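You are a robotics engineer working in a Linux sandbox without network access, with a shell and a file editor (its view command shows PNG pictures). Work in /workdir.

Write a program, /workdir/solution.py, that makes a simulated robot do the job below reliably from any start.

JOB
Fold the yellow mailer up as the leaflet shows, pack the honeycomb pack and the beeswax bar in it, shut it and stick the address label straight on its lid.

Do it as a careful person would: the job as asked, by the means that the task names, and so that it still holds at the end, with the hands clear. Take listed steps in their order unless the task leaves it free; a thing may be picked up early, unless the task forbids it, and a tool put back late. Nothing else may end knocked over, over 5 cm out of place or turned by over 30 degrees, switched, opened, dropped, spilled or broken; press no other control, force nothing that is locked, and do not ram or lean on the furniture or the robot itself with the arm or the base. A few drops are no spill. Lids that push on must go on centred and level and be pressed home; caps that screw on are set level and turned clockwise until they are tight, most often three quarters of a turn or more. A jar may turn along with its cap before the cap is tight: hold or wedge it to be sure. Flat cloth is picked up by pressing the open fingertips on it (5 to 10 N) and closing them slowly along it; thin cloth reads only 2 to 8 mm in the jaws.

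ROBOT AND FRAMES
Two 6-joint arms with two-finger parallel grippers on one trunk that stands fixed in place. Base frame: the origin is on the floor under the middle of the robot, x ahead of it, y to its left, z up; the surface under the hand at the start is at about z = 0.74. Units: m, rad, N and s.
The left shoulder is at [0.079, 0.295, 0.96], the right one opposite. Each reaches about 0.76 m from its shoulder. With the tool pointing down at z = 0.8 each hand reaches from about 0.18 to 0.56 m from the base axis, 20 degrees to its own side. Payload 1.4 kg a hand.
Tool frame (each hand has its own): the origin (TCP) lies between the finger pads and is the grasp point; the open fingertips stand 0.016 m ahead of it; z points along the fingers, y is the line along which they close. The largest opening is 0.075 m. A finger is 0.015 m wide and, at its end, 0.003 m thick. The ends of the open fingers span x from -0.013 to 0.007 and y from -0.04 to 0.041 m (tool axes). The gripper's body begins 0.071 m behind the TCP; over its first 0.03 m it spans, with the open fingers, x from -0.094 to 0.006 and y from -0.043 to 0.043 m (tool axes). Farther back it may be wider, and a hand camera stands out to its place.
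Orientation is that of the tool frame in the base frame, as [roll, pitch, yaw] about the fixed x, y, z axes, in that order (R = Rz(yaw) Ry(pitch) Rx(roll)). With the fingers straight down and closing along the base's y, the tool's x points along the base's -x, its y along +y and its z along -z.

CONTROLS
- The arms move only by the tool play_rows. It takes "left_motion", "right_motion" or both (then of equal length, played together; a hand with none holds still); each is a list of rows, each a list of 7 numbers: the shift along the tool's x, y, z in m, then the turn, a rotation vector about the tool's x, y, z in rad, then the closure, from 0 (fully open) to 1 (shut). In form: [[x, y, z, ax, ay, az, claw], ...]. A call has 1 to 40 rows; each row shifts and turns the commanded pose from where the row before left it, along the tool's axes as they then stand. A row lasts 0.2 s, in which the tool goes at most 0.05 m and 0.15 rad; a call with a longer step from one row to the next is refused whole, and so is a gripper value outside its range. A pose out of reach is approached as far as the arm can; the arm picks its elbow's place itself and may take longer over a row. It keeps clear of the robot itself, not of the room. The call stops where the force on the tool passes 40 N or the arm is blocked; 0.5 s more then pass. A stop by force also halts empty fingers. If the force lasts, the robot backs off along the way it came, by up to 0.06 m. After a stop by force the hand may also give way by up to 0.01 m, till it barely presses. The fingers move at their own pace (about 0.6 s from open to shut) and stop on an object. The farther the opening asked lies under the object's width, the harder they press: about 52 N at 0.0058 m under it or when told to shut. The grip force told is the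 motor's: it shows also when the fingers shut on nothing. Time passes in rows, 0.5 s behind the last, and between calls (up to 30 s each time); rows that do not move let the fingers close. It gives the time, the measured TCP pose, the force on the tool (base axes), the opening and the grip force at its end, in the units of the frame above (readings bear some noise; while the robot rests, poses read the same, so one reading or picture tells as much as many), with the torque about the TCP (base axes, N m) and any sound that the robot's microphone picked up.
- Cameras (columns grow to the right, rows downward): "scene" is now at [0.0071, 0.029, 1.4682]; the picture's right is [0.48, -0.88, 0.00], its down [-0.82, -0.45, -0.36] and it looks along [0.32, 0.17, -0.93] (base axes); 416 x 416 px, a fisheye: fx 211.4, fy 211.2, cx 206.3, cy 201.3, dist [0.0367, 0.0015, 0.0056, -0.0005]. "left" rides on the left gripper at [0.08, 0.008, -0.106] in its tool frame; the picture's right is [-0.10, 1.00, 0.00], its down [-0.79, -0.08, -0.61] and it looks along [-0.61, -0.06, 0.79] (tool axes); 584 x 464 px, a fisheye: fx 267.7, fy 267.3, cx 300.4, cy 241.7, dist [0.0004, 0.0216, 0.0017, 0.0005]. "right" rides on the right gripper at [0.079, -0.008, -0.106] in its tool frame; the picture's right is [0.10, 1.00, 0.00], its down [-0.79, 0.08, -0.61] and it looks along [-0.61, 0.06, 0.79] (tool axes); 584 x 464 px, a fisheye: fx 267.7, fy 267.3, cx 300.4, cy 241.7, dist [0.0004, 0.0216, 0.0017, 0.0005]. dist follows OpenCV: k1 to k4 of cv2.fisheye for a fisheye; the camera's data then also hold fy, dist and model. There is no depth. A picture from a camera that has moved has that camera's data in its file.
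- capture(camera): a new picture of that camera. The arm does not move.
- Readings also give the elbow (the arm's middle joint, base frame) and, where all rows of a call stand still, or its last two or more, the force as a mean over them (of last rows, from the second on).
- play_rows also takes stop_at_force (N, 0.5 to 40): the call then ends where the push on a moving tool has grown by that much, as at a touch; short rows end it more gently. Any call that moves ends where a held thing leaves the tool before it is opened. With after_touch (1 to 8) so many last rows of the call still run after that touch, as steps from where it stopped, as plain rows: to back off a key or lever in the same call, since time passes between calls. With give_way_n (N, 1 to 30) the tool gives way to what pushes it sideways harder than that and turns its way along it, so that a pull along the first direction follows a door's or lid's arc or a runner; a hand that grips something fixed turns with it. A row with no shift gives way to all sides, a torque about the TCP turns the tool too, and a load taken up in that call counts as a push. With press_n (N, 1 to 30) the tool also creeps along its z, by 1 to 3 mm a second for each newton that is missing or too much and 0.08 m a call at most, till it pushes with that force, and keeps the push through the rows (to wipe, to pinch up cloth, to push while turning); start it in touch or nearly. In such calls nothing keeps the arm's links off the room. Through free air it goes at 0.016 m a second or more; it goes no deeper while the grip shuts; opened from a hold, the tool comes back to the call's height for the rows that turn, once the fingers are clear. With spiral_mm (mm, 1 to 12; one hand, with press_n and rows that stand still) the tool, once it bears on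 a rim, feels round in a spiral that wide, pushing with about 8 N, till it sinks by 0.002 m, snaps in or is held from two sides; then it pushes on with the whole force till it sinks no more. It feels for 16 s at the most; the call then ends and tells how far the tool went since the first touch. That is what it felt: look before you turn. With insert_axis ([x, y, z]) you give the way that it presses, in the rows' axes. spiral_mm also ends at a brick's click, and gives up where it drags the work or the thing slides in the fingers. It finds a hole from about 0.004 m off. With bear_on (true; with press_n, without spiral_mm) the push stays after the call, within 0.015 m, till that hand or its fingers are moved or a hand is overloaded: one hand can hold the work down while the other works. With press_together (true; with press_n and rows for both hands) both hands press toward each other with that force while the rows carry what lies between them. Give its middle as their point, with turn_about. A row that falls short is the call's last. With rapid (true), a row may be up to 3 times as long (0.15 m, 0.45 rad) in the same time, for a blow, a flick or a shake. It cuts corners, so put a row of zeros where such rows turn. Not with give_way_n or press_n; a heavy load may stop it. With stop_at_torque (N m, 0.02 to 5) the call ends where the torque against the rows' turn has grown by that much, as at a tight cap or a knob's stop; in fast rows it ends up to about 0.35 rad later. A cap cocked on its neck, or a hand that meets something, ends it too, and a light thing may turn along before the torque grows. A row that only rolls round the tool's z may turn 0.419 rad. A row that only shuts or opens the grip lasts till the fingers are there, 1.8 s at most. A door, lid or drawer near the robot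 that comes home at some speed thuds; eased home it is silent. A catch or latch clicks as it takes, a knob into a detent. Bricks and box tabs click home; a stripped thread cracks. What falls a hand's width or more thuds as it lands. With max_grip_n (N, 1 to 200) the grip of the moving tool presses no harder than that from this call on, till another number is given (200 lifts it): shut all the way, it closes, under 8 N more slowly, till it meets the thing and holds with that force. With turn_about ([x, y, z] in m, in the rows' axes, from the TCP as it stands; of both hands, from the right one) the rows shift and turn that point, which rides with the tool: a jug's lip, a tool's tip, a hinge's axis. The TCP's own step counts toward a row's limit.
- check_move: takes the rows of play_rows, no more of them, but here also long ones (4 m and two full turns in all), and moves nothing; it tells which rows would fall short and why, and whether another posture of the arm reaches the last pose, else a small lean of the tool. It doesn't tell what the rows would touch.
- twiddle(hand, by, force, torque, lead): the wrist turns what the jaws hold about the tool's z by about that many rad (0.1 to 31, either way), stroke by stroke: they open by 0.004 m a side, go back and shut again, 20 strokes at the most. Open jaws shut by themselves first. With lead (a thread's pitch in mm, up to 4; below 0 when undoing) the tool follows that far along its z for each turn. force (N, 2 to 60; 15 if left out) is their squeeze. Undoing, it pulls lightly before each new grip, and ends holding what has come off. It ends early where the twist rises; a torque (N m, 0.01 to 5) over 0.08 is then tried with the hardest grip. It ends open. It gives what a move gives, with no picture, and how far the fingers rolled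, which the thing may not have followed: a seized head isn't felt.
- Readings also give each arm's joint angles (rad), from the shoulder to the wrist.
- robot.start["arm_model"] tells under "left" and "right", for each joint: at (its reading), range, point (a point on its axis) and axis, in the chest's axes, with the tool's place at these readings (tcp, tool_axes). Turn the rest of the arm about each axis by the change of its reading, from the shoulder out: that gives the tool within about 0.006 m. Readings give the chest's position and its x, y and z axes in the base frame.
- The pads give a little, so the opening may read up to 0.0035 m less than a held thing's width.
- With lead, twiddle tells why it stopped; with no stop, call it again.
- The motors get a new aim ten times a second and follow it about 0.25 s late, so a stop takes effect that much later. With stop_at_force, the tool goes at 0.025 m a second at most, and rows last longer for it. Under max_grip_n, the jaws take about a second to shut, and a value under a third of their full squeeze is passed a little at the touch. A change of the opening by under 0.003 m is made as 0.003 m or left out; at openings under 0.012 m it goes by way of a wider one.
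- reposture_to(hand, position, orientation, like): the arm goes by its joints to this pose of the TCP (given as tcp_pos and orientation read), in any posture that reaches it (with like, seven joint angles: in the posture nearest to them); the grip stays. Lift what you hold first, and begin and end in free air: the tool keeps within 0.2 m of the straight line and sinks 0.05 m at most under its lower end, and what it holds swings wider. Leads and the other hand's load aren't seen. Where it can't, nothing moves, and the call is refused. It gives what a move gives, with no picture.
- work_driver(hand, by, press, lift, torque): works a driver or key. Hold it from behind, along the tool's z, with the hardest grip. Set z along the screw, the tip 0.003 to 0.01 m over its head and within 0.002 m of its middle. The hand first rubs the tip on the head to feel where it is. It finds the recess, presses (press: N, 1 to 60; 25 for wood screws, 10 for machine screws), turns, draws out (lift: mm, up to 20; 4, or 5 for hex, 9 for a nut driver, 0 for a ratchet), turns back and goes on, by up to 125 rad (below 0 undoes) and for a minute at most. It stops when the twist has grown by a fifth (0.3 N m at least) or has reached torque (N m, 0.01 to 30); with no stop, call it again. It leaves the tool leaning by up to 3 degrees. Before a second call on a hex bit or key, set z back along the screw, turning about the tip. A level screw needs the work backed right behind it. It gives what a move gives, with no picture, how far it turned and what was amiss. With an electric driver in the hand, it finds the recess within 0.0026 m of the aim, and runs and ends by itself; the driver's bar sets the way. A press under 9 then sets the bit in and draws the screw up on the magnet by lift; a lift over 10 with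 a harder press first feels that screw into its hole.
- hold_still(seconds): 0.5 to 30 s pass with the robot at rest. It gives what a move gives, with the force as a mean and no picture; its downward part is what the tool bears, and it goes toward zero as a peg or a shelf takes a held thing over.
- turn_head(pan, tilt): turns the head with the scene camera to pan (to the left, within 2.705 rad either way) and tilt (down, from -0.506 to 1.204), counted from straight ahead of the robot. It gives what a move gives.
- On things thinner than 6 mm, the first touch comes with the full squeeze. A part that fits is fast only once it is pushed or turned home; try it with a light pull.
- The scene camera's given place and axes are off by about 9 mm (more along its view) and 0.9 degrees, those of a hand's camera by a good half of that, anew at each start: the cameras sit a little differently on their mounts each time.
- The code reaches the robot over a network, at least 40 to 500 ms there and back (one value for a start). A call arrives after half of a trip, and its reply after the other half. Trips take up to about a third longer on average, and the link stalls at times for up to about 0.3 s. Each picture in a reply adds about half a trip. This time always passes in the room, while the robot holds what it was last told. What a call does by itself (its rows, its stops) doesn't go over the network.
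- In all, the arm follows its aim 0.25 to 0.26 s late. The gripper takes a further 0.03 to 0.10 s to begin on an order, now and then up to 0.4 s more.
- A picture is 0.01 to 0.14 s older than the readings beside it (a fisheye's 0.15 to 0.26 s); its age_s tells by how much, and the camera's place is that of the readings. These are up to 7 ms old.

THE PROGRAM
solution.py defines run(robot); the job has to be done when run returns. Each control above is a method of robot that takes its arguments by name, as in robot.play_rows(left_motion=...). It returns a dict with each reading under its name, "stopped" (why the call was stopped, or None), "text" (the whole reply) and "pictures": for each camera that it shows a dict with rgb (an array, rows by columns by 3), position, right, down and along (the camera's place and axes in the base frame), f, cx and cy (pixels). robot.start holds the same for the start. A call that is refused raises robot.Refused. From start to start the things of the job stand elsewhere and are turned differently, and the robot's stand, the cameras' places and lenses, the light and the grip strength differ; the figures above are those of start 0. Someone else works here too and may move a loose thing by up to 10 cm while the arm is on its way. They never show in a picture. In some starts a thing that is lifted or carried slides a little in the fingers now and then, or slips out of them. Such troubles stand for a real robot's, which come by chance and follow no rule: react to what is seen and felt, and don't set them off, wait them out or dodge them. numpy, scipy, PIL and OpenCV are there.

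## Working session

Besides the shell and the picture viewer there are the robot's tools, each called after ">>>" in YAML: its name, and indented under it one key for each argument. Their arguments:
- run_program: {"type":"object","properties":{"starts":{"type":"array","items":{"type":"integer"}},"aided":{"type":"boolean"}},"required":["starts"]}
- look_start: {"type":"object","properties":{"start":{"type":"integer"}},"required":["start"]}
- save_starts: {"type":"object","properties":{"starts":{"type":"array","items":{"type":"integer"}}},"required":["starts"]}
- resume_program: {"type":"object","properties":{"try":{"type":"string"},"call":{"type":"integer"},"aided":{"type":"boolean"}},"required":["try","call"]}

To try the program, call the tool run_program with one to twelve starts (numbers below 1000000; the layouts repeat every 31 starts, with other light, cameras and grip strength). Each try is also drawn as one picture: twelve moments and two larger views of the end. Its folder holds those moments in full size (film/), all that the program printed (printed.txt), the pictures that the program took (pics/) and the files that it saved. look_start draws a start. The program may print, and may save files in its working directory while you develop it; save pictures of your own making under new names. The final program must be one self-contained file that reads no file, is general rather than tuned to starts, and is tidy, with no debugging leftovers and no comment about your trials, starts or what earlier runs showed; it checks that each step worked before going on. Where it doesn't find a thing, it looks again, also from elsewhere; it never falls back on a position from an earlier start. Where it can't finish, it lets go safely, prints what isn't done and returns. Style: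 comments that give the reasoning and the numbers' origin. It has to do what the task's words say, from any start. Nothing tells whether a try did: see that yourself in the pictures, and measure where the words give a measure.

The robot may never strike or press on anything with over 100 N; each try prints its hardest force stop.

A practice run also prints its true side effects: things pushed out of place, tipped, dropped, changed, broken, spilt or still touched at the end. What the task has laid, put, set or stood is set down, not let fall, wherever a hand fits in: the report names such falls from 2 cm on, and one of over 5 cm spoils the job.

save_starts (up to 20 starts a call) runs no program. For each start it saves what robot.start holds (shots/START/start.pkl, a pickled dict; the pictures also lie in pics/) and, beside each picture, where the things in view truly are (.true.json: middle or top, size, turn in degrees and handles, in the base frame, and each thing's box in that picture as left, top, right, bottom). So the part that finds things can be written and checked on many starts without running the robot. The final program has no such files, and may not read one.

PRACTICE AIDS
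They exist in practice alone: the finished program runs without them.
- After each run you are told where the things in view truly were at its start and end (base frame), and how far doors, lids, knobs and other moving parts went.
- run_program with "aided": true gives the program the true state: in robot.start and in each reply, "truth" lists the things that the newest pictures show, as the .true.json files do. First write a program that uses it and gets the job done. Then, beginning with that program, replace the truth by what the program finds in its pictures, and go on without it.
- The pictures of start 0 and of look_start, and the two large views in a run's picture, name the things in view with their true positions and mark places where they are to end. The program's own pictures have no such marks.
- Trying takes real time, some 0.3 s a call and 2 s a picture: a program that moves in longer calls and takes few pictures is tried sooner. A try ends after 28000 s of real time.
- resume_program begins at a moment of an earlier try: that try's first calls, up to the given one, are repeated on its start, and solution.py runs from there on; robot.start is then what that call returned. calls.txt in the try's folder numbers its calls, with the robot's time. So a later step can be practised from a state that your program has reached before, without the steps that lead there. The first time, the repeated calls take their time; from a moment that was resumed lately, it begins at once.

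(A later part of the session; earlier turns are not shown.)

```bash
cd /workdir/dev; sed -n 1,330p p_job.py
```

```text
GOODS = ("bar", "pack")
# Card creeps under load: in this many seconds a fold that is held has set as far as it will.
SETTLE = 7.0
# friction of card on the table
SLIDING = 0.5


def sprung(angle):
    """Where a crease comes to rest after a fold to this angle. A right angle thus takes a fold of about 160 degrees."""
    return max(0.6 * (angle - 13), 0)


def chain(side, *angles):
    """The angles of a side's three creases."""
    return {f"{side} {name}": angle for name, angle in zip(("outer", "top", "inner"), angles)}


# a side that is locked, one that has been rolled but has sprung open, and one that lies flat
LOCKED, LOOSE, FLAT = (90, 90, 90), (52, 42, 66), (0, 0, 0)
# How a side is curled up: x and z of the inner fingertip, the hand's lean and its opening. The tip lifts the edge and goes up the
# outer wall. Over the top the jaws open, so that it rides down the inner wall while the outer finger keeps the outer wall upright.
CURL = [(205, 19, 35, 0), (194, 34, 35, 0), (178, 47, 35, 0), (150, 66, 38, 0), (120, 77, 40, 15), (98, 78, 40, 35),
        (79, 73, 40, 50), (64, 62, 40, 52), (60, 48, 30, 46), (59, 34, 15, 42), (61, 24, 0, 39), (73, 15, 0, 27)]


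class Job(Worker):
    """The steps of the job. Places on the mailer are in its own axes, in mm."""

    def __init__(self, robot):
        super().__init__(robot)
        self.stations, self.route = {}, None
        # the farthest that the lid and the tuck flap have been folded
        self.most = {"lid": 0, "tuck": 0}

    def steps(self):
        """The ears are folded while the walls beside them leave room for a hand; the order is otherwise the leaflet's."""
        step = lambda action, *args, states=(): partial(self.attempt, partial(action, *args), *states)
        fold = lambda panel, *action: step(*action, states=[{panel: angle} for angle in (90, 45, 20, 0)])
        failures = [{"back": back, **chain("left", *side)} for back, side in ((46, LOOSE), (46, FLAT), (20, FLAT), (0, FLAT))]
        return [("find the things", self.survey),
                ("slide the blank into reach", self.prepare),
                ("fold the right back ear", fold("right back ear", self.back_ear, "right")),
                ("fold the front wall", fold("front", self.front)),
                ("fold the left front ear", fold("left front ear", self.front_ear, "left")),
                ("fold the left back ear", fold("left back ear", self.back_ear, "left")),
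                ("fold the right front ear", fold("right front ear", self.front_ear, "right")),
                ("raise the back wall and lock the left side", step(self.left_wall, states=[{"back": 90, **chain("left", *LOCKED)}, *failures])),
                ("lock the right side", step(self.right_wall, states=[chain("right", *side) for side in (LOCKED, LOOSE, FLAT)])),
                ("pack the goods", self.pack),
                ("fold the right wing", fold("right wing", self.wing, "right")),
                ("fold the left wing", fold("left wing", self.wing, "left")),
                ("fold the tuck flap", step(self.tuck)),
                ("shut the lid", step(self.close)),
                ("stick the label on", self.label)]

    def attempt(self, action, *states):
        """Do a step, look at the outcome, and try again if need be. states: how the card is to stand, and how else it may."""
        for _ in range(4):
            try:
                action()
                trouble = None
            except Upset as upset:
                trouble = upset
            self.look(*states)
            if states[0].items() <= self.box.angles.items() if states else trouble is None:
                return
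            print("RETRY", trouble, states and {name: self.box.angles[name] for name in states[0]})  # dev
        raise Unfinished(trouble or "the card springs back")

    # ---- making room

    def survey(self):
        for hand in HANDS:
            self.rig.anchor(hand)
        self.rig.robot.turn_head(pan=0, tilt=1.2)
        self.calibrate(8)
        view = self.look()
        for name in THINGS:
            self.find(name, view)
        self.table = table = Table(view, [self.box, *self.things.values()])
        fixed, loose = [self.things["feeder"], self.things["label"]], [self.things[name] for name in GOODS]
        # both hands reach all folds with the mailer 0.39 to 0.44 m ahead; the left hand does most at the lid
        flat = table.station(FLAT_WORK, fixed, loose, (0.4, 0), (0.03, 0.08))
        self.stations = {"flat": flat, "roll": table.station(ROLL_WORK, fixed, [], (flat.x, flat.y), (0.03, 0.05)),
                         "lid": table.station(LID_WORK, fixed, [], (0.39, 0.07), (0.02, 0.02))}
        self.route = Route(table, fixed, loose, flat)
        self.planned(view)  # dev

    def prepare(self):
        """The errors of the readings change with the posture, so they are measured once more where the work is done."""
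        self.attempt(partial(self.bring, 0.008, 2.5))
        self.calibrate(6)

    def clear_way(self):
        """Goods that lie where the blank or the hands have to go are set down farther out."""
        used = [body for box in self.route.poses(self.box) for body in box.bodies()]
        used += [placed(work, box) for work, box in zip((FLAT_WORK[len(BLANK):], ROLL_WORK, LID_WORK), self.stations.values())]
        used, shoulder = distance(fill(used)), self.arms["left"].point[0, :2]
        for name in sorted(GOODS, key=lambda name: -self.things[name].y):
            thing = self.things[name]
            if look_up(used, thing.points()).min() < 0.012:
                others = self.table.clearance([other for key, other in self.things.items() if key != name])
                room = np.minimum.reduce([used - 0.07, others - 0.08, self.table.inside - 0.065, np.zeros_like(used)])
                reach = np.maximum(np.abs(np.linalg.norm(RASTER - shoulder, axis=2) - 0.35) - 0.06, 0) + np.maximum(0.29 - RASTER[..., 0], 0)
                cost = 20 * (reach - room) + np.linalg.norm(RASTER - [thing.x, thing.y], axis=2)
                self.shift(name, partial(thing.at, *RASTER.reshape(-1, 2)[cost.argmin()], 0), 0.015)

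    def bring(self, metres=0.025, degrees=6):
        """Slide the blank to its station, stroke by stroke, unless it lies that near it."""
        for _ in range(14):
            self.clear_way()
            if near(self.box, self.stations["flat"], metres, degrees):
                return
            poses = self.route.poses(self.box)
            # the rest of the way in equal strokes of up to 60 degrees or 18 cm
            strokes = np.ceil((len(poses) - 1) / 6)
            self.drag(poses[:int(np.ceil((len(poses) - 1) / strokes)) + 1])
            self.look()
        raise Unfinished("the blank could not be slid into place")

    def drag(self, poses, force=8.0):
        """Slide the blank through some poses. One hand's fingertips cannot turn it, so both hands press, far apart."""
        tracks = np.array([placed(self.box.spots(), box) for box in poses])
        free = self.table.clearance([self.things["feeder"], self.things["label"]])
        spare = np.minimum(look_up(self.table.inside, tracks).min(0) - 0.02, look_up(free, tracks).min(0) - 0.09)
        cost = {}
        for hand, arm in self.arms.items():
            # an upright hand works from 0.27 to 0.46 m from its shoulder; farther out it has to lean
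            reach = np.linalg.norm((tracks - arm.point[0])[..., :2], axis=2)
            short = np.minimum.reduce([spare, reach.min(0) - 0.27, tracks[..., 0].min(0) - 0.28, spare * 0])
            cost[hand] = np.maximum(reach.max(0) - 0.46, 0) ** 2 * 8 - 10 * short
        between = (tracks[:, :, None, 1] - tracks[:, None, :, 1]).min(0)
        score = np.minimum(between, 0.22) - 0.1 * between - cost["left"][:, None] - cost["right"]
        paths = {}
        for hand, spot in zip(HANDS, np.unravel_index(np.argmax(score), score.shape)):
            turns = [tool(SIGN[hand] * Y, -X, 15, pitch) for pitch in range(0, 51, 3)]
            paths[hand] = self.room(hand, beside=[]).best([Aim(p, R, 1, corner(R)) for p in tracks[:, spot]] for R in turns)
        for hand in HANDS:
            self.travel(hand, paths[hand][0].but(UP * 0.02))
        if self.moved():
            return
        self.rig.move({hand: [path[0].but(-UP * 0.002), path[0].but(push=-UP * force)] for hand, path in paths.items()}, step=0.01)

        def pull(a, b):
            # the table's friction is fed forward, or the soft arms would trail by a centimetre or two; the fingers bend by 4 mm more
            way = (b.p - a.p) / max(np.linalg.norm(b.p - a.p), 0.002)
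            return b.but(way * 0.004, push=(SLIDING * way - UP) * force)

        self.rig.move({hand: [pull(a, b) for a, b in zip(path, path[1:])] for hand, path in paths.items()}, step=0.012, rest=1)
        self.box = goal = poses[-1]
        self.show("dragged", *HANDS)  # dev
        # the card creeps under the fingertips and falls a tenth behind; on the last stroke the hands go on by what is missing
        ends = {hand: path[-1] for hand, path in paths.items()}
        for _ in range(3 * near(goal, self.stations["flat"], 0.001, 0.1)):
            if not self.glance(self.eyes.view()) or near(self.box, goal, 0.004, 1.2) or not near(self.box, goal, 0.04, 15):
                break
            before, ends = ends, {hand: aim.but(p=goal.p(*self.box.local(aim.p))) for hand, aim in ends.items()}
            self.rig.move({hand: [pull(before[hand], aim)] for hand, aim in ends.items()}, step=0.008, rest=1)
            self.box = goal
        self.rig.move({hand: [aim.but(push=-UP * force), aim, aim.but(UP * 0.03)] for hand, aim in ends.items()})

    # ---- folds that begin flat on the table

    def hold(self, hand, spots, work, folds=()):
        """Pin the card to the table at one of some spots, leaning so as to leave room for the other hand's aims (work)
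        and for the card on its way (folds). 18 N give the card a hold of 9 N on the table."""
        poses = self.pressing(hand, [self.box.p(*spot, CARD) for spot in spots])
        # a later spot in the list counts as 8 degrees more of lean
        ranked = sorted(((np.degrees(np.arccos(-aim.R[2, 2])) + 8 * k, aim) for aims in poses for k, aim in enumerate(aims)), key=lambda pair: pair[0])
        aim = self.room(hand, folds, work).best([aim for _, aim in ranked], lambda aim: [aim, aim.but(UP * 0.02)])
        print("hold", self.box.local(aim.p), aim.R[:, 2], aim.R[:, 0])  # dev
        self.travel(hand, aim.but(UP * 0.02))
        self.confirm()
        self.press(hand, aim, 18)
        # a leaning fingertip takes the card along by some millimetres as it comes to bear
        self.glance(self.eyes.view())

    def against(self, hand, *path, **options):
        """Push along the table while the hand that holds the card pushes back as hard, so that the card stays put."""
        other = self.arms[OTHER[hand]].aim
        back = [other.but(push=np.r_[-aim.push[:2], other.push[2]]) for aim in path]
        self.rig.move({hand: path, OTHER[hand]: back}, **options)

    def swing(self, hand, name, hinge, camera, least, marks):
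        """Gives aims for the outer finger of the half open hand along an arc about a crease that lies on the table. They push
        toward the crease (push) and round it (drive). The hand is pitched just enough to reach the arc's marks."""

        def arc(pitch, angle, radius, push=0.0, lean=10, opening=30, drive=0.0):
            out = self.box.R @ [*PANELS[name][2], 0]
            R = tool(-out, self.box.R @ camera, lean, pitch)
            c, s = np.cos(np.radians(angle)), np.sin(np.radians(angle))
            along, normal = out * c + UP * s, out * s - UP * c
            p = self.box.p(*hinge, CARD / 2) + (along * radius + normal * CARD / 2) / 1000
            return Aim(p, R, claw(opening), fingertip(R, out, opening), -along * push - normal * drive)

        return partial(arc, self.room(hand, beside=[], but=[name]).best(range(least, 51, 3), lambda pitch: [arc(pitch, *mark) for mark in marks]))

    def crack(self, hand, arc, length, top, push):
        """A flat panel leaves no gap for a finger. Its edge is lifted by friction, which sets the crease by about 10 degrees.
        Gives the table's height as the finger has felt it."""
        arm, start = self.arms[hand], arc(0, length + 8)
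        self.travel(hand, start.but(UP * 0.025))
        for push, deep in ((push, 0.002), (push * 1.15, 0.0035), (push * 1.15, 0.005)):
            self.rig.go(hand, start.but(UP * 0.02), start.but(UP * 0.012), step=0.006)
            level = self.touch(hand, start)
            # the finger stays on the table while the push grows, or it would ride over the edge
            self.against(hand, start.but(level - UP * deep), *[arc(0, length - 1, push).but(level - UP * deep * part) for part in (1, 0.85, 0.7, 0.55)])
            self.show("pushed", hand, OTHER[hand])  # dev
            self.against(hand, arc(0, length - 1, push).but(level),
                         *[arc(a, length - 1, push).but(level + UP * (0.001 + a / 12000)) for a in np.linspace(5, top, 7)])
            self.show("cracked", hand)  # dev
            # with no edge to bear on, the push carries the finger on
            slipped = (arm.where() - arm.aim.p) @ unit(arm.aim.push) > 0.0085
            self.against(hand, arc(top, length + 7).but(level), arc(top / 2, length + 9).but(level))
            if not slipped:
                break
        return level

    def over_fold(self, hand, name, arc, radius, angle, drive):
        """The finger, once under a panel, takes it over the top, holds it there, and lets it come back."""
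        path = [arc(a, radius, 0, np.clip(32 - a / 5, 10, 20), 30, drive) for a in np.linspace(60, angle, 9)]
        self.against(hand, arc(48, radius - 1, 1, 20, 30, drive), *path, step=0.012)
        self.show("folded", hand)  # dev
        self.rig.wait(SETTLE)
        self.against(hand, *[arc(a, radius + 2) for a in np.linspace(angle - 10, 70, 5)], step=0.02)
        self.rig.go(hand, self.arms[hand].aim.but(UP * 0.03))
        self.box.angles[name] = 90

    def back_ear(self, side):
        self.bring()
        s, name, length, radius, angle = SIGN[side], side + " back ear", 53.8, 42, 157
        marks = [(0, length + 7, 0, 20), (45, radius, 0, 20), (90, radius), (130, radius), (angle, radius)]
        arc, level = self.swing(side, name, (s * 94.7, 82), -Y, 10, marks), np.zeros(3)
        self.hold(OTHER[side], [(-s * 55, 25), (-s * 70, 30)], [arc(*mark) for mark in marks], [{name: a} for a in np.linspace(0, angle, 16)])
        if self.box.angles[name] == 0:
            # an upright blade meets the edge with its whole end, which grips best
            level = self.crack(side, self.swing(side, name, (s * 94.7, 82), -Y, 0, [(0, length + 9), (42, length)]), length, 42, 8)
        else:
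            self.travel(side, arc(0, length + 12, 0, 20).but(UP * 0.03))
        self.rig.go(side, arc(0, length + 5, 0, 20).but(level + UP * 0.002), step=0.008, rest=1)
        self.against(side, *[arc(a, length - 4 - a / 4, 3.5, 20).but(level + UP * 0.002) for a in range(0, 37, 6)], step=0.01)
        self.show("raised", side)  # dev
        self.over_fold(side, name, arc, radius, angle, 0)

    def crack_side(self, side):
        """The finger takes the inner wall's edge between its two tabs. A push of over 9 N would buckle the innermost crease
        first; that would then take all of the roll, and the tabs would stay short of the floor."""
        s, marks = SIGN[side], [(0, 70), (52, 61)]
        if self.box.angles[side + " top"] == 0:
            arc = self.swing(side, side + " inner", (s * 157, -7), -Y, 0, marks)
            self.hold(OTHER[side], [(-s * 20, 0), (-s * 40, 0)], [arc(*mark) for mark in marks])
            self.crack(side, arc, 61, 52, 7.5)
            self.rig.go(side, self.arms[side].aim.but(UP * 0.02))
            self.box.angles[side + " top"] = 10
            self.show("let", side)  # dev
            self.look()

    def on_ear(self, side, back, pitch, opening):
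        """The hand astride a back ear that is folded in, with the back wall at some angle."""
        name = side + " back ear"
        p = self.box.on(name, (SIGN[side] * 130.7, 93, 0), {"back": back, name: 90})[0]
        return Aim(p, self.box.R @ tool(X, -Y, 0, pitch), claw(opening))

    def least_pitch(self, side):
        return self.room(side, beside=[], but=PANELS).best(range(0, 31, 3), lambda pitch: [self.on_ear(side, self.box.angles["back"], pitch, 30)])

    def crack_front(self):
        """The front wall's crease is too stiff for a lift by friction. So the left hand pins the wall to the table,
        and the right hand swings all the rest of the blank up by an ear."""
        pitch, angle = self.least_pitch("right"), 42
        hinge, turn = lambda: self.box.p(0, -59, CARD / 2), lambda a: rot(self.box.R @ X * np.radians(a))
        tipped = lambda *angles: [self.on_ear("right", 0, pitch, 0).turned(hinge(), turn(a)) for a in np.linspace(*angles)]
        self.hold("left", [(-15, -81)], tipped(0, angle, 3), [(placed(FACES["floor"], self.box) - hinge()) @ turn(angle + 5).T + hinge()])
        self.pinch("right", self.on_ear("right", 0, pitch, 30))
        pin = self.arms["left"].aim.but(push=np.zeros(3))
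        self.rig.go("right", *tipped(0, angle, 13), step=0.012, rest=12)
        self.show("tipped", "left", "right")  # dev
        # the pin goes before the blank is laid back, or the crease would be bent flat again
        self.rig.go("right", *tipped(angle, 20, 4), step=0.02)
        self.rig.go("left", pin, pin.but(UP * 0.035))
        self.rig.go("right", *tipped(20, 0, 4), step=0.015)
        self.box.angles["front"] = 20
        self.let_go("right")
        self.look()

    def front(self):
        self.bring()
        if self.box.angles["front"] == 0:
            self.crack_front()
            self.bring()
        radius, angle = 45.5, 152
        marks = [(0, 64, 0, 25, 50), (0, radius, 0, 25, 50), (45, radius, 0, 20), (90, radius), (130, radius), (angle, radius)]
        arc = self.swing("left", "front", (-62, -59), -X, 18, marks)
        self.hold("right", [(40, 22), (60, 22)], [arc(*mark) for mark in marks], [{"front": a} for a in np.linspace(0, angle, 16)])
        self.travel("left", arc(*marks[0]).but(UP * 0.029))
        self.rig.go("left", arc(*marks[0]).but(UP * 0.004), step=0.01)
        self.against("left", arc(0, radius + 2, 1, 25, 50).but(UP * 0.004), step=0.008)
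        self.against("left", *[arc(a, radius, 3, 25 - a / 8, 50 - a / 2, min(a / 5, 3)).but(UP * 0.003) for a in range(0, 37, 6)], step=0.01)
        self.show("raised", "left")  # dev
        # the crease yields at about 180 N mm, which is 4 N at the finger
        self.over_fold("left", "front", arc, radius, angle, 4)

    def front_ear(self, side):
        """The ear stands in the air, so the hand pinches it and turns it with the wrist. The wall is held a little short
        of upright, which keeps the ear's lower edge off the floor."""
        self.bring()
        s, name, last = SIGN[side], side + " front ear", 156

        def aim(angle, opening=0):
            p, R = self.box.on(name, (s * 130.7, -96, 0), {"front": 87, name: angle})
            x, z = R[:, 0] * -s, R[:, 1]
            return Aim(p, np.c_[x, cross(z, x), z], claw(opening))

        # the wrist's range may not reach back to the ear's angle; the closing jaws then turn the ear the first bit
        now = self.box.angles[name] - 3
        astride = lambda angle: aim(angle, 45).but(p=aim(now).p)
        first = self.room(side, beside=[], but=[name, "front"]).best(np.arange(now, now + 43, 3), lambda angle: [astride(angle)])
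        work = [astride(first)] + [aim(angle, 15) for angle in np.linspace(30, last, 13)]
        self.hold(OTHER[side], [(-s * 40, 22), (-s * 60, 22)], work, [{name: 45}, {name: 90}])
        self.pinch(side, astride(first), shut=aim(first))
        for angles in ((first, 90), (90, last)):
            self.rig.go(side, *[aim(angle) for angle in np.linspace(*angles, 7)], step=0.01, turn=0.14)
            self.show("ear", side)  # dev
            self.check_pinch(side)
            self.box.angles[name] = sprung(angles[1])
        self.rig.wait(SETTLE)
        self.rig.go(side, *[aim(angle) for angle in np.linspace(last, 90, 6)], step=0.015, turn=0.14)
        self.box.angles[name] = 90
```

```bash
cd /workdir/dev; sed -n 330,570p p_job.py
```

```text
        self.box.angles[name] = 90
        self.let_go(side, 0.03)

    # ---- the side walls

    def raise_back(self):
        """A pinch is rigid and the wrist tilts only so far, so the hands take turns at the ears. The right one ends holding."""
        box, rest = self.box, 90 - self.box.angles["back"]
        turns = 1 if rest < 52 - self.least_pitch("right") else max(2, int(np.ceil(rest / (52 - max(map(self.least_pitch, HANDS))))))
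        turn, side = rest / turns, HANDS[turns % 2]
        # the blade's sloping edge must stay off the lid
        first = max(47 - turn, *map(self.least_pitch, HANDS[-turns:]))
        for _ in range(turns):
            back = box.angles["back"]
            self.pinch(side, self.on_ear(side, back, first, 30))
            self.stow(OTHER[side])
            self.rig.go(side, *[self.on_ear(side, back + b, first + b, 0).but(push=-UP * 5) for b in np.linspace(0, turn, 9)], step=0.012)
            box.angles["back"] = back + turn
            self.show("up", side)  # dev
            self.check_pinch(side)
            side = OTHER[side]

    def roll(self, side):
        """Curl a side's three panels up and over the ears, and squeeze them till the tabs click into the floor's slots."""
        s, arm, holder, clicks = SIGN[side], self.arms[side], self.arms[OTHER[side]], self.rig.clicks
        # the other hand, which pinches the far side, presses the box down and twists so as to press this side down too
        self.rig.go(OTHER[side], holder.aim.but(R=rot(self.box.R @ Y * s * 0.06) @ holder.aim.R, push=-UP * 10), rest=1)
        self.show("bear", OTHER[side])  # dev
        self.glance(self.eyes.view())
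        held = holder.where()

        def aim(x, z, lean, opening):
            # the box goes along with the soft hand that holds it; its first 3 mm spring back at once
            drift = (holder.where() - held) * [1, 1, 0]
            drift *= 1.3 * max(1 - 0.003 / (np.linalg.norm(drift) + 1e-9), 0)
            R = self.box.R @ tool(-s * X, -Y, lean, 30)
            return Aim(self.box.p(s * x, -14, z) + drift, R, claw(opening), fingertip(R, self.box.R @ (-s * X), opening))

        if self.box.angles[side + " outer"]:
            # a side that has sprung open again is taken from above
            self.travel(side, aim(125, 100, 40, 50))
            parts = [[(110, 84, 40, 50), CURL[6]], CURL[7:]]
        else:
            self.travel(side, aim(232, 34, 35, 0))
            self.rig.go(side, aim(229, 14, 35, 0), step=0.008)
            # the edge stands only 6 to 10 mm high, so the fingertips skim the table; their lowest corner is 1.7 mm under the aim
            level = self.touch(side, aim(229, 1.7, 35, 0))
            self.rig.go(side, aim(228, 3, 35, 0).but(level), aim(212, 3, 35, 0).but(level), step=0.008)
            self.show("under", side)  # dev
            parts = [CURL[:3], CURL[3:7], CURL[7:]]
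        for part in parts:
            self.rig.go(side, *[aim(*at) for at in part], step=0.008)
            self.show(str(part[-1][:2]), side, OTHER[side])  # dev
        for z in (10, 8, 8):
            # only a pinch low down brings the tabs over the slots; three layers of card then read under 10.5 mm
            self.rig.go(side, aim(76, z + 1, 0, 26), aim(94.5, z, 0, 0), step=0.004, rest=3, max_grip_n=200)
            self.show("shut", side)  # dev
            if 0.005 < arm.width < 0.0105 and not self.spoil(side):  # dev
            #final if 0.005 < arm.width < 0.0105:
                # a light grip lets the fingers slide, and they wipe the inner wall down into the slots
                self.rig.go(side, aim(94.5, z, 0, 0), rest=2, max_grip_n=7)
                self.rig.go(side, aim(94.5, 4, 0, 0).but(push=arm.aim.R[:, 2] * 18), step=0.004, rest=2)
                self.show("wiped", side)  # dev
                self.rig.go(side, aim(94.5, 6, 0, 0))
            if self.rig.clicks > clicks or arm.width < 0.005:
                break
        self.box.angles.update(chain(side, *(LOCKED if self.rig.clicks > clicks else FLAT if arm.width < 0.005 else LOOSE)))
        self.rig.go(side, aim(82, 7, 0, 25), rest=2, max_grip_n=200)
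        self.rig.go(side, aim(82, 75, 0, 25), rest=1)

    def left_wall(self):
        """The back wall would spring back, so it is held till the left side has locked its ear in."""
        self.bring()
        self.crack_side("left")
        self.raise_back()
        self.roll("left")

    def on_wall(self, box):
        return Aim(box.p(-94.5, -20, 34), box.R @ tool(X, -Y, 0, 30), claw(35))

    def slide(self, station="lid", metres=0.025, degrees=6):
        """Unless the box is that near a station, pinch its left wall and slide it there."""
        goal = self.stations[station]
        if not near(self.box, goal, metres, degrees):
            self.pinch("left", self.on_wall(self.box), 0.045)
            self.rig.go("left", self.on_wall(goal).but(claw=1), step=0.012, turn=0.05, rest=1)
            self.box = self.box.at(goal.x, goal.y, goal.yaw)
            self.show("carried", "left")  # dev
            self.look()

    def right_wall(self):
        """The hand needs more room for this than for the flat work, so the box may first have to get away from the feeder."""
        self.slide("roll", 0.012, 3)
        self.crack_side("right")
        self.pinch("left", self.on_wall(self.box), 0.045)
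        self.roll("right")

    # ---- the goods

    def grips(self, thing, opening):
        """Ways to hold a thing across its width, by pitch and by the side the camera is on."""
        return {(pitch, way): Aim(thing.p(0, 0, 7), rz(thing.yaw) @ tool(Y, way * X, 0, pitch), claw(opening), TIP + [0.006, 0, 0])
                for pitch in range(0, 41, 8) for way in (1, -1)}

    def nudge(self, name):
        """Draw a thing that no grip reaches toward the middle of the left arm's range, with a fingertip on its top."""
        thing, shoulder = self.things[name], self.arms["left"].point[0]
        top = thing.p(0, 0, thing.size[2])
        free = np.minimum(self.table.clearance([self.box] + [other for key, other in self.things.items() if key != name]), self.table.inside)
        end = min((top + rz(turn) @ X * far for turn in range(0, 360, 15) for far in (0.05, 0.08, 0.11)),
                  key=lambda p: abs(np.linalg.norm((p - shoulder)[:2]) - 0.37) + 0.1 * np.linalg.norm(p - top)
                  + 5 * max(0.05 - look_up(free, np.linspace(top, p, 8)[3:]).min(), 0))
        over, start, stop, off = self.room("left", but=[name]).best(self.pressing("left", [top + UP * 0.025, top, end, end + UP * 0.025]))
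        self.travel("left", over)
        self.press("left", start, 5)
        push = 5 * (SLIDING * unit(end - top) - UP)
        self.rig.go("left", start.but(push=push), stop.but(push=push), stop.but(push=-UP * 5), stop, off, step=0.012)
        self.things[name] = thing.at(*end[:2], thing.yaw)
        self.show("nudged", "left")  # dev

    def take(self, name, goal, over):
        """Grip a thing so that it can be put at the goal. Gives the kind of grip for that."""
        arm, thing = self.arms["left"], self.things[name]
        takes, puts = self.grips(thing, 75), self.grips(goal, thing.size[1] + 10)
        try:
            first, second = self.room("left", but=[name]).best(
                ((a, b) for a in takes for b in puts if a[0] == b[0]),
                lambda pair: [takes[pair[0]], puts[pair[1]], takes[pair[0]].but(UP * 0.045), puts[pair[1]].but(UP * over)], 0.3)
        except Upset:
            self.nudge(name)
            raise
        print("grip", first, second)  # dev
        # a last look from just above, since the thing may have been moved meanwhile
        self.travel("left", takes[first].but(UP * 0.045), rest=1)
        seen = self.spot(self.eyes.view("left"), name, 0.04)
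        if seen is None or not near(seen, thing, 0.02, 15, 180):
            raise Upset(f"the {name} is not where it was")
        seen.yaw = thing.yaw + (seen.yaw - thing.yaw + 90) % 180 - 90
        take = self.grips(seen, 75)[first]
        self.rig.go("left", take.but(UP * 0.04), take, step=0.012, rest=1)
        self.rig.go("left", take.but(claw=1), rest=5, max_grip_n=25)
        self.show("taken", "left")  # dev
        if not 12 < arm.width * 1000 < thing.size[1] + 3:
            self.rig.go("left", take, take, take, take.but(UP * 0.045), step=0.015, max_grip_n=200)
            raise Upset(f"the fingers have missed the {name}")
        arm.load, self.origins["left"] = (seen.points() - take.tip()) @ take.R + TIP, arm.aim
        del self.things[name]
        self.rig.go("left", arm.aim.but(UP * 0.015), step=0.012)
        return second

    def put(self, name, goal, grip, over):
        arm, put = self.arms["left"], self.grips(goal, goal.size[1] + 10)[grip]

        def check():
            self.show("carrying", "left")  # dev
            if arm.width < 0.012:
                arm.load = Arm.load
                self.rig.go("left", arm.aim.but(UP * 0.04), max_grip_n=200)
                raise Upset(f"the {name} has slipped out of the fingers")

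        check()
        self.travel("left", put.but(UP * over, claw=1))
        check()
        self.confirm()
        self.rig.go("left", put.but(UP * 0.012, claw=1), step=0.015)
        self.rig.go("left", put.but(claw=1), step=0.005, rest=1)
        arm.load, self.things[name] = Arm.load, goal
        self.show("down", "left")  # dev
        self.rig.go("left", put, rest=2, max_grip_n=200)
        self.rig.go("left", put.but(UP * max(over, 0.04)), step=0.015)

    def shift(self, name, goal, over):
        """Set a thing down at goal(), coming from a height over it."""
        for _ in range(7):
            try:
                if name in self.things:
                    grip = self.take(name, goal(), over)
                return self.put(name, goal(), grip, over)
            except Upset as upset:
                print("AGAIN", upset)  # dev
                view = self.look()
                if not len(self.arms["left"].load):
                    self.find(name, view)
        raise Unfinished(f"the {name} could not be moved")

    def pack(self):
        """The goods lie side by side, lengthwise from front to back, clear of where the wings and the tuck flap come down."""
        for name, x in (("bar", 42), ("pack", -30)):
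            self.attempt(self.slide)
            self.shift(name, lambda: Thing(*self.box.p(x, 4, 0)[:2], self.box.yaw + 90, THINGS[name][0], TABLE + CARD / 1000), 0.072)
        self.look()

    # ---- the lid

    def on_lid(self, side, x, y, z, opening):
        """The hand comes from its own side, with the blades' sloping edges about upright, astride the plane of the upright lid."""
        return Aim(self.box.p(SIGN[side] * x, y, z), self.box.R @ tool(Y, SIGN[side] * X, 0, 50), claw(opening), TIP - [0.006, 0, 0])

    def wing(self, side):
        """The front finger goes round the wing's crease; the other then lies behind the lid, and the jaws finish the fold."""
        self.slide()
        box, s, holder = self.box, SIGN[side], OTHER[side]

        def aim(angle, force=0.0, reach=35):
            c, n = np.cos(np.radians(angle)), np.sin(np.radians(angle))
            y = 59 - reach * n - CARD / 2
            opening = min(55, 59 + CARD / 2 - y + (167 - angle) / 3.5)
            return self.on_lid(side, 87 + reach * c, y + opening / 2, 136, opening).but(push=box.R @ [-s * n, -c, 0] * force)

        def both(*path):
            # the hand that pinches the lid's top takes up the push and its moment
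            grip = self.arms[holder].aim
            back = [grip.but(push=-aim.push, twist=cross(aim.push, aim.p - grip.p)) for aim in path]
            self.rig.move({side: path, holder: back}, step=0.008)
            self.show("wing", side)  # dev

        self.pinch(holder, self.on_lid(holder, 55, 59, 160, 40), 0.075)
        self.travel(side, aim(-16, 0, 75))
        self.rig.go(side, aim(-35, 0, 43), step=0.015)
        both(aim(-12, 1.5), *[aim(angle, 3) for angle in (8, 35, 65, 95, 120, 140)], aim(155, 2), aim(167, 0, 34))
        self.rig.wait(4)
        both(aim(150, 0, 31), aim(125, 0, 30), aim(100, 0, 30), aim(60, 0, 33), aim(30, 0, 60))
        box.angles[side + " wing"] = 90
        self.let_go(holder, 0.075)

    def hold_rim(self):
        """The right hand bears on the middle of its wall, which loads both corners and so keeps the box from turning."""
        R = self.box.R @ tool(-X, -Y, 30, 10)
        rim = Aim(self.box.p(96, 5, 60), R, 1, corner(R))
        self.travel("right", rim.but(UP * 0.015))
        self.confirm()
        self.press("right", rim, 18)

    def tuck(self):
        """Fold the tuck flap as far as the wrist turns, so that a fingertip can later rest on it."""
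        self.slide()
        box, grip = self.box, self.on_lid("left", 45, 59, 205, 40)
        turned = lambda angle: grip.but(claw=1).turned(box.p(0, 59, 174), rot(box.R @ X * np.radians(angle)))
        self.hold_rim()
        last = self.room("left", but=["tuck"]).best(range(86, 59, -2), lambda angle: [turned(angle)])
        self.pinch("left", grip, 0.04)
```

```bash
cd /workdir/dev; sed -n 570,800p p_job.py
```

```text
        self.pinch("left", grip, 0.04)
        self.rig.go("left", *[turned(angle) for angle in np.linspace(0, last, 10)], step=0.012)
        self.show(f"tuck {last}", "left")  # dev
        self.check_pinch("left")
        self.rig.wait(4)
        self.most["tuck"], box.angles["tuck"] = last + 3, sprung(last + 3)
        self.rig.go("left", *[turned(angle) for angle in np.linspace(last, box.angles["tuck"], 5)], step=0.015)
        self.let_go("left", 0.04)

    def on_tuck(self, place, lid, tuck, off=0.0):
        """The front finger of the open hand on the tuck flap's outside, with the force that holds both creases there.
        place: where along the flap, and the hand's pitch."""
        box, (x, pitch) = self.box, place
        R, angles, moments, levers = box.R @ tool(Y, -X, 15, pitch), {"lid": lid, "tuck": tuck}, [], []
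        p = box.on("tuck", (x, 231.7 + 39, -CARD / 2 - off), angles)[0]
        # a crease is a spring from its rest to the farthest that it has been folded, and yields there at about 1 N mm a mm
        for name, strength in (("lid", 0.175), ("tuck", 0.16)):
            most = max(self.most[name], angles[name], 13)
            moments.append(strength * max(angles[name] - sprung(most), 0) / (most - sprung(most)))
            levers.append(cross(box.R @ X, p - box.on(name, (x, PANELS[name][1][1], 0), angles)[0]))
        return Aim(p, R, claw(72), fingertip(R, box.R @ -Y, 72), np.linalg.lstsq(levers, moments, rcond=None)[0] * (off == 0))

    def on_top(self, place, lid, radius, opening, force=0.0, off=0.0, lean=3):
        """The back finger on the lid's top."""
        p, axes = self.box.on("lid", (place[0], 117 + radius, -CARD / 2 - off), {"lid": lid})
        R = self.box.R @ tool(Y, -X, lean, place[1])
        return Aim(p, R, claw(opening), fingertip(R, self.box.R @ Y, opening), axes[:, 2] * force)

    def resting(self):
        return sprung(self.most["lid"]), sprung(self.most["tuck"])

    def lead(self, place, *stages):
        """The fingertip sticks to the flap by friction, so its place sets both creases, as long as neither is eased.
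        The arm is soft, so after each stage the aims are shifted by what the hand has missed."""
        arm, back, bias = self.arms["left"], self.box.R @ Y, 0.0
        self.rig.go("left", self.on_tuck(place, *self.resting(), 12), rest=1)
        for stage in ([(*self.resting(), 1), *stages[0]], *stages[1:]):
            aims = [self.on_tuck(place, *angles) for angles in stage]
            self.rig.go("left", *[aim.but(back * bias) for aim in aims], step=0.008)
            self.show(f"lead {stage[-1]} {bias * 1000:.0f}", "left")  # dev
            self.most = {name: max(self.most[name], angle) for name, angle in zip(("lid", "tuck"), stage[-1])}
            missed = (aims[-1].p - arm.where()) @ back
            if missed < -0.012:
                self.leave_tuck(place)
                raise Upset("the finger has slipped off the tuck flap")
            bias = np.clip(bias + 0.6 * missed, -0.02, 0.02)

    def leave_tuck(self, place):
        """Out to the front first and then up, in case the finger has got under the flap."""
        aim, z = self.on_tuck(place, 0, 0, 1), self.box.local(self.arms["left"].where())[2]
        self.rig.go("left", *[aim.but(p=self.box.p(place[0], *at)) for at in ((-92, max(z, 75)), (-92, 165), (-50, 195))], step=0.02, rest=1)
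        self.box.angles.update(zip(("lid", "tuck"), self.resting()))

    def soften(self, place):
        """A finger would slip against new creases. So first the flap is folded farther, and then the lid, with the flap outside."""
        if self.most["tuck"] < 100:
            self.lead(place, [(6, 45, 0.1), (13, 50), (18, 62), (23, 78), (29, 92)], [(38, 106)])
            self.rig.wait(2)
            self.rig.go("left", *[self.on_tuck(place, *at) for at in ((27, 80, 2), (*self.resting(), 3), (*self.resting(), 14))], step=0.015)
        if self.most["lid"] < 80:
            lid, shut = self.resting()[0], lambda lid, force=0, off=0: self.on_top(place, lid, 88, 0, force, off + 3, 0)
            behind = shut(lid, 0, 18)
            self.rig.go("left", behind.but(p=self.box.p(place[0], 45, 225)), rest=2)
            self.rig.go("left", behind.but(UP * 0.04), behind, shut(lid, 0, 4), *[shut(a, 2.3) for a in np.linspace(lid + 5, 85, 9)], step=0.012)
            self.show("soft", "left")  # dev
            self.rig.wait(6)
            # the soft arm stays 4 degrees short, and a fold that is held sets like a quick one that goes 9 degrees farther
            self.most["lid"] = 90
            self.rig.go("left", *[shut(a) for a in np.linspace(78, 48, 4)], shut(48, 0, 45), step=0.02)
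            self.rig.go("left", self.on_tuck(place, *self.resting(), 30))

    def close(self):
        """The flap's end passes inside the front wall if it is folded by over 103 degrees when the lid is at 63; 118 leaves 14 mm."""
        if self.most["lid"] == 0:
            self.slide()
        box = self.box
        self.hold_rim()
        place = self.room("left", but=PANELS).best(itertools.product((15, 5, -5, -15, -25), (15, 25)),
                                                   lambda place: [self.on_tuck(place, *at) for at in ((*self.resting(), 14), (40, 110), (69, 119))])
        print("close", place)  # dev
        self.travel("left", self.on_tuck(place, *self.resting(), 14))
        self.soften(place)
        lid = self.resting()[0]
        self.lead(place, *[[(max(a, lid + 3), b)] for a, b in ((48, 68), (50, 80), (51, 92), (52, 105), (53, 113), (55, 117), (60, 118), (65, 119), (69, 119))])
        # The jaws narrow till the back finger bears on the lid, so the flap's end is under the wall's rim even if the front one has slid.
        last, R = self.arms["left"].aim, box.R @ tool(Y, -X, 12, place[1])
        self.rig.go("left", *[last.but(R=R, claw=claw(opening), at=fingertip(R, box.R @ -Y, opening)) for opening in np.linspace(68, 55, 5)], rest=1)
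        self.show("cupped", "left")  # dev
        # the flap then springs against the wall's inside, and friction keeps it down
        self.rig.go("left", *[self.on_top(place, lid, radius, opening, 4, 0, lean) for lid, radius, opening, lean
                              in ((78, 55, 55, 10), (80, 55, 61, 7), (82, 55, 67, 4), (84, 57, 72, 3))], step=0.008, rest=1)
        self.show("down", "left")  # dev
        self.stow("right")
        self.rig.go("left", self.on_top(place, 90, 60, 72), self.on_top(place, 90, 60, 72, 10), step=0.005, rest=10)
        self.show("home", "left")  # dev
        self.rig.go("left", self.on_top(place, 90, 60, 72), self.on_top(place, 90, 60, 72, 0, 25), step=0.01)
        # seen from above, a lid that has sprung up hides in the box's outline; the hand's camera sees it from the side
        self.most["lid"] = 98
        self.leave_tuck(place)
        shut = box.at(box.x, box.y, box.yaw, lid=90, tuck=90)
        view = self.eyes.view("left")
        print("shut?", view.agreement(shut), view.agreement(box))  # dev
        if view.agreement(box) > view.agreement(shut):
            raise Upset("the lid has sprung up again")
        self.box = shut

    # ---- the label

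    def on_label(self, label, way, y, z, tilt, opening=0):
        """The hand at a label's free end, pointing along it and down by tilt, one finger over the other."""
        return Aim(label.p(0, y, z), rz(label.yaw) @ tool(Y, way * X, 90 - tilt), claw(opening))

    def address(self):
        """The label's place on the shut lid, as the leaflet shows it."""
        x, y, top = self.box.p(21, -2, 61)
        return Thing(x, y, self.box.yaw, THINGS["label"][0], top)

    def peel(self, deeper):
        """The label's end stands out over the feeder's bar: the lower finger goes under it and bends it up, and the hand
        draws it off upward. Gives the side that the camera is on."""
        arm, view = self.arms["right"], self.look()

        def path(label, way, tilt):
            s, c = np.sin(np.radians(tilt)), np.cos(np.radians(tilt))
            lower = lambda y, z, opening: self.on_label(label, way, y + s * opening / 2, z + c * opening / 2, tilt, opening)
            # The lower fingertip passes 9 mm clear of the label's end, goes level under it, and then round the bar, 24 mm from that end.
            start = lower(-40 - (9 - 10 * c) / s, -10, 44)
            curl = np.r_[np.linspace((deeper - 31, -10, 44), (deeper - 29, 1, 28), 5), np.linspace((deeper - 29, 1, 28), (-23, 11, 12), 5)[1:]]
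            return [start.but(-start.R[:, 2] * 0.04), start] + [lower(*at) for at in (*curl, (-20, 14, 0), (-23, 28, 0), (-30, 50, 0), (-30, 90, 0))]

        feeder, label = self.find("feeder", view), self.find("label", view)
        label.yaw += 180 * (rz(label.yaw)[:2, 1] @ [feeder.x - label.x, feeder.y - label.y] < 0)
        way, tilt = self.room("right", but=["label", "feeder"]).best(
            ((way, tilt) for tilt in (45, 50, 40, 55, 35, 60, 65) for way in (1, -1)),
            lambda how: [path(label, *how)[k] for k in (0, 1, 2, 11, 14)] + [self.on_label(self.address(), how[0], -25, 10, 40)])
        print("peel", way, tilt)  # dev
        self.travel("right", path(label, way, tilt)[0], rest=2)
        seen = self.spot(self.eyes.view("right"), "label", 0.04)
        if seen is None or not near(seen, label, 0.015, 10, 180):
            raise Upset("the label is not where it was")
        seen.yaw = label.yaw + (seen.yaw - label.yaw + 90) % 180 - 90
        aims = path(seen, way, tilt)
        self.rig.go("right", *aims[:2], step=0.012, rest=1)
        self.rig.go("right", aims[2], step=0.005, rest=1)
        self.rig.go("right", *aims[3:11], rest=1)
        # jaws that snap shut would wrench at the part that still sticks
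        self.rig.go("right", aims[11], rest=5, max_grip_n=7)
        self.show("shut", "right")  # dev
        self.rig.go("right", *aims[12:], step=0.006, rest=1)
        self.show("peeled", "right")  # dev
        del self.things["label"]
        arm.load, self.origins["right"] = block(np.linspace(-25, 25, 6), (0,), np.linspace(20, 82, 7)) / 1000, aims[12]
        return way

    def lay(self, way):
        """The far end goes down first and sticks; the hand then lowers the rest, and the other hand pins it while the fingers leave."""
        arm, place, tilt = self.arms["right"], self.address(), 40
        # the label in the hand: its shift across, how far it stands out of the fingers, its turn and its droop
        held = np.array([0, 66, 0, 4.0])
        steep = lambda: held[1] * np.sin(np.radians(tilt + held[3])) * 0.97

        def grip(z, hover=0.0):
            # with the far end in its place and the fingers z over the lid; the label bends, which shortens it a little
            aim = self.on_label(place, way, 40 - np.sqrt(held[1] ** 2 - 1.15 * z * z), z + hover, tilt)
            normal = aim.R[:, 1] * np.sign(aim.R[2, 1])
            return aim.but(place.p(-held[0], 0, 0) - place.p(0, 0, 0), R=rot(normal * -np.radians(held[2])) @ aim.R)

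        def sheet(x):
            tip, R = arm.pose()
            normal = R[:, 1] * np.sign(R[2, 1])
            corners = block((-25, 25), (x[1] - 80, x[1]), (0, 0.2)) @ (rz(x[2]) @ rx(-x[3])).T + [x[0], 0, 0]
            return [tip + corners @ [cross(R[:, 2], normal), R[:, 2], normal] / 1000]

        self.travel("right", grip(steep(), 25))
        load, arm.load = arm.load, Arm.load
        turns = [self.box.R @ tool(rz(yaw) @ Y, rz(yaw) @ -X, 0, pitch) for pitch in (30, 40, 50) for yaw in (0, -15, -30)]
        dab = self.room("left", beside=[grip(8).but(claw=claw(14))], but=PANELS).best(
            (Aim(place.p(0, 24, 0), R, 1, TIP + [0.006, 0, 0]) for R in turns), lambda aim: [aim, aim.but(-aim.R[:, 2] * 0.05)])
        arm.load = load
        self.travel("left", dab.but(-dab.R[:, 2] * 0.11 + self.box.R @ Y * 0.02, claw=0), rest=1)
        self.confirm()
        view = self.eyes.view("left")
        change, _, found = view.fit(lambda x: sheet(held + x), [4, 5, 8, 8], "white", (25, 15, 8, 4, 2))
        held += change
        # the two hands' places are known to each other only within 6 mm, and the label was taken by its middle
        held[0] -= np.clip(held[0], -6, 6)
        self.measured(view, sheet(held), held, found)  # dev
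        arm.load = Arm.load
        if found < 0.3:
            raise Upset("the label is not in the hand")
        self.rig.go("right", grip(steep(), 15), grip(steep()), grip(25), grip(10), step=0.004, rest=1)
        self.show("laid", "right")  # dev
        self.rig.go("left", dab.but(-dab.R[:, 2] * 0.02), rest=1)
        self.press("left", dab, 12)
        free = arm.aim.but(arm.aim.R[:, 1] * np.sign(arm.aim.R[2, 1]) * 0.006, claw=claw(12))
        self.rig.go("right", free, rest=2)
        self.rig.go("right", free.but(self.box.R @ -Y * 0.04), step=0.004)
        self.show("back", "right")  # dev
        self.stow("right")
        # from the part that sticks outward, so that no blister is left
        for y in (10, -3, -15, -26, -35, 35):
            slack, spot = self.arms["left"].aim.but(push=np.zeros(3)), dab.but(p=place.p(0, y, 0))
            self.rig.go("left", slack, slack.but(UP * 0.014), spot.but(UP * 0.012), step=0.012)
            self.press("left", spot, 10)

    def label(self):
        way = None
        for deeper in (0, 3, -3, 6, 0):
            try:
                if not len(self.arms["right"].load):
                    way = self.peel(deeper)
                self.lay(way)
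            except Upset as upset:
                print("RETRY", upset)  # dev
                self.look()
                continue
            view = self.look()
            self.things["label"] = self.address()
            seen = self.spot(view, "label", 0.08)
            if seen and near(seen, self.address(), 0.02, 6, 180):
                return
            raise Unfinished("the label does not lie straight in its place")
        raise Unfinished("the label could not be taken")
```

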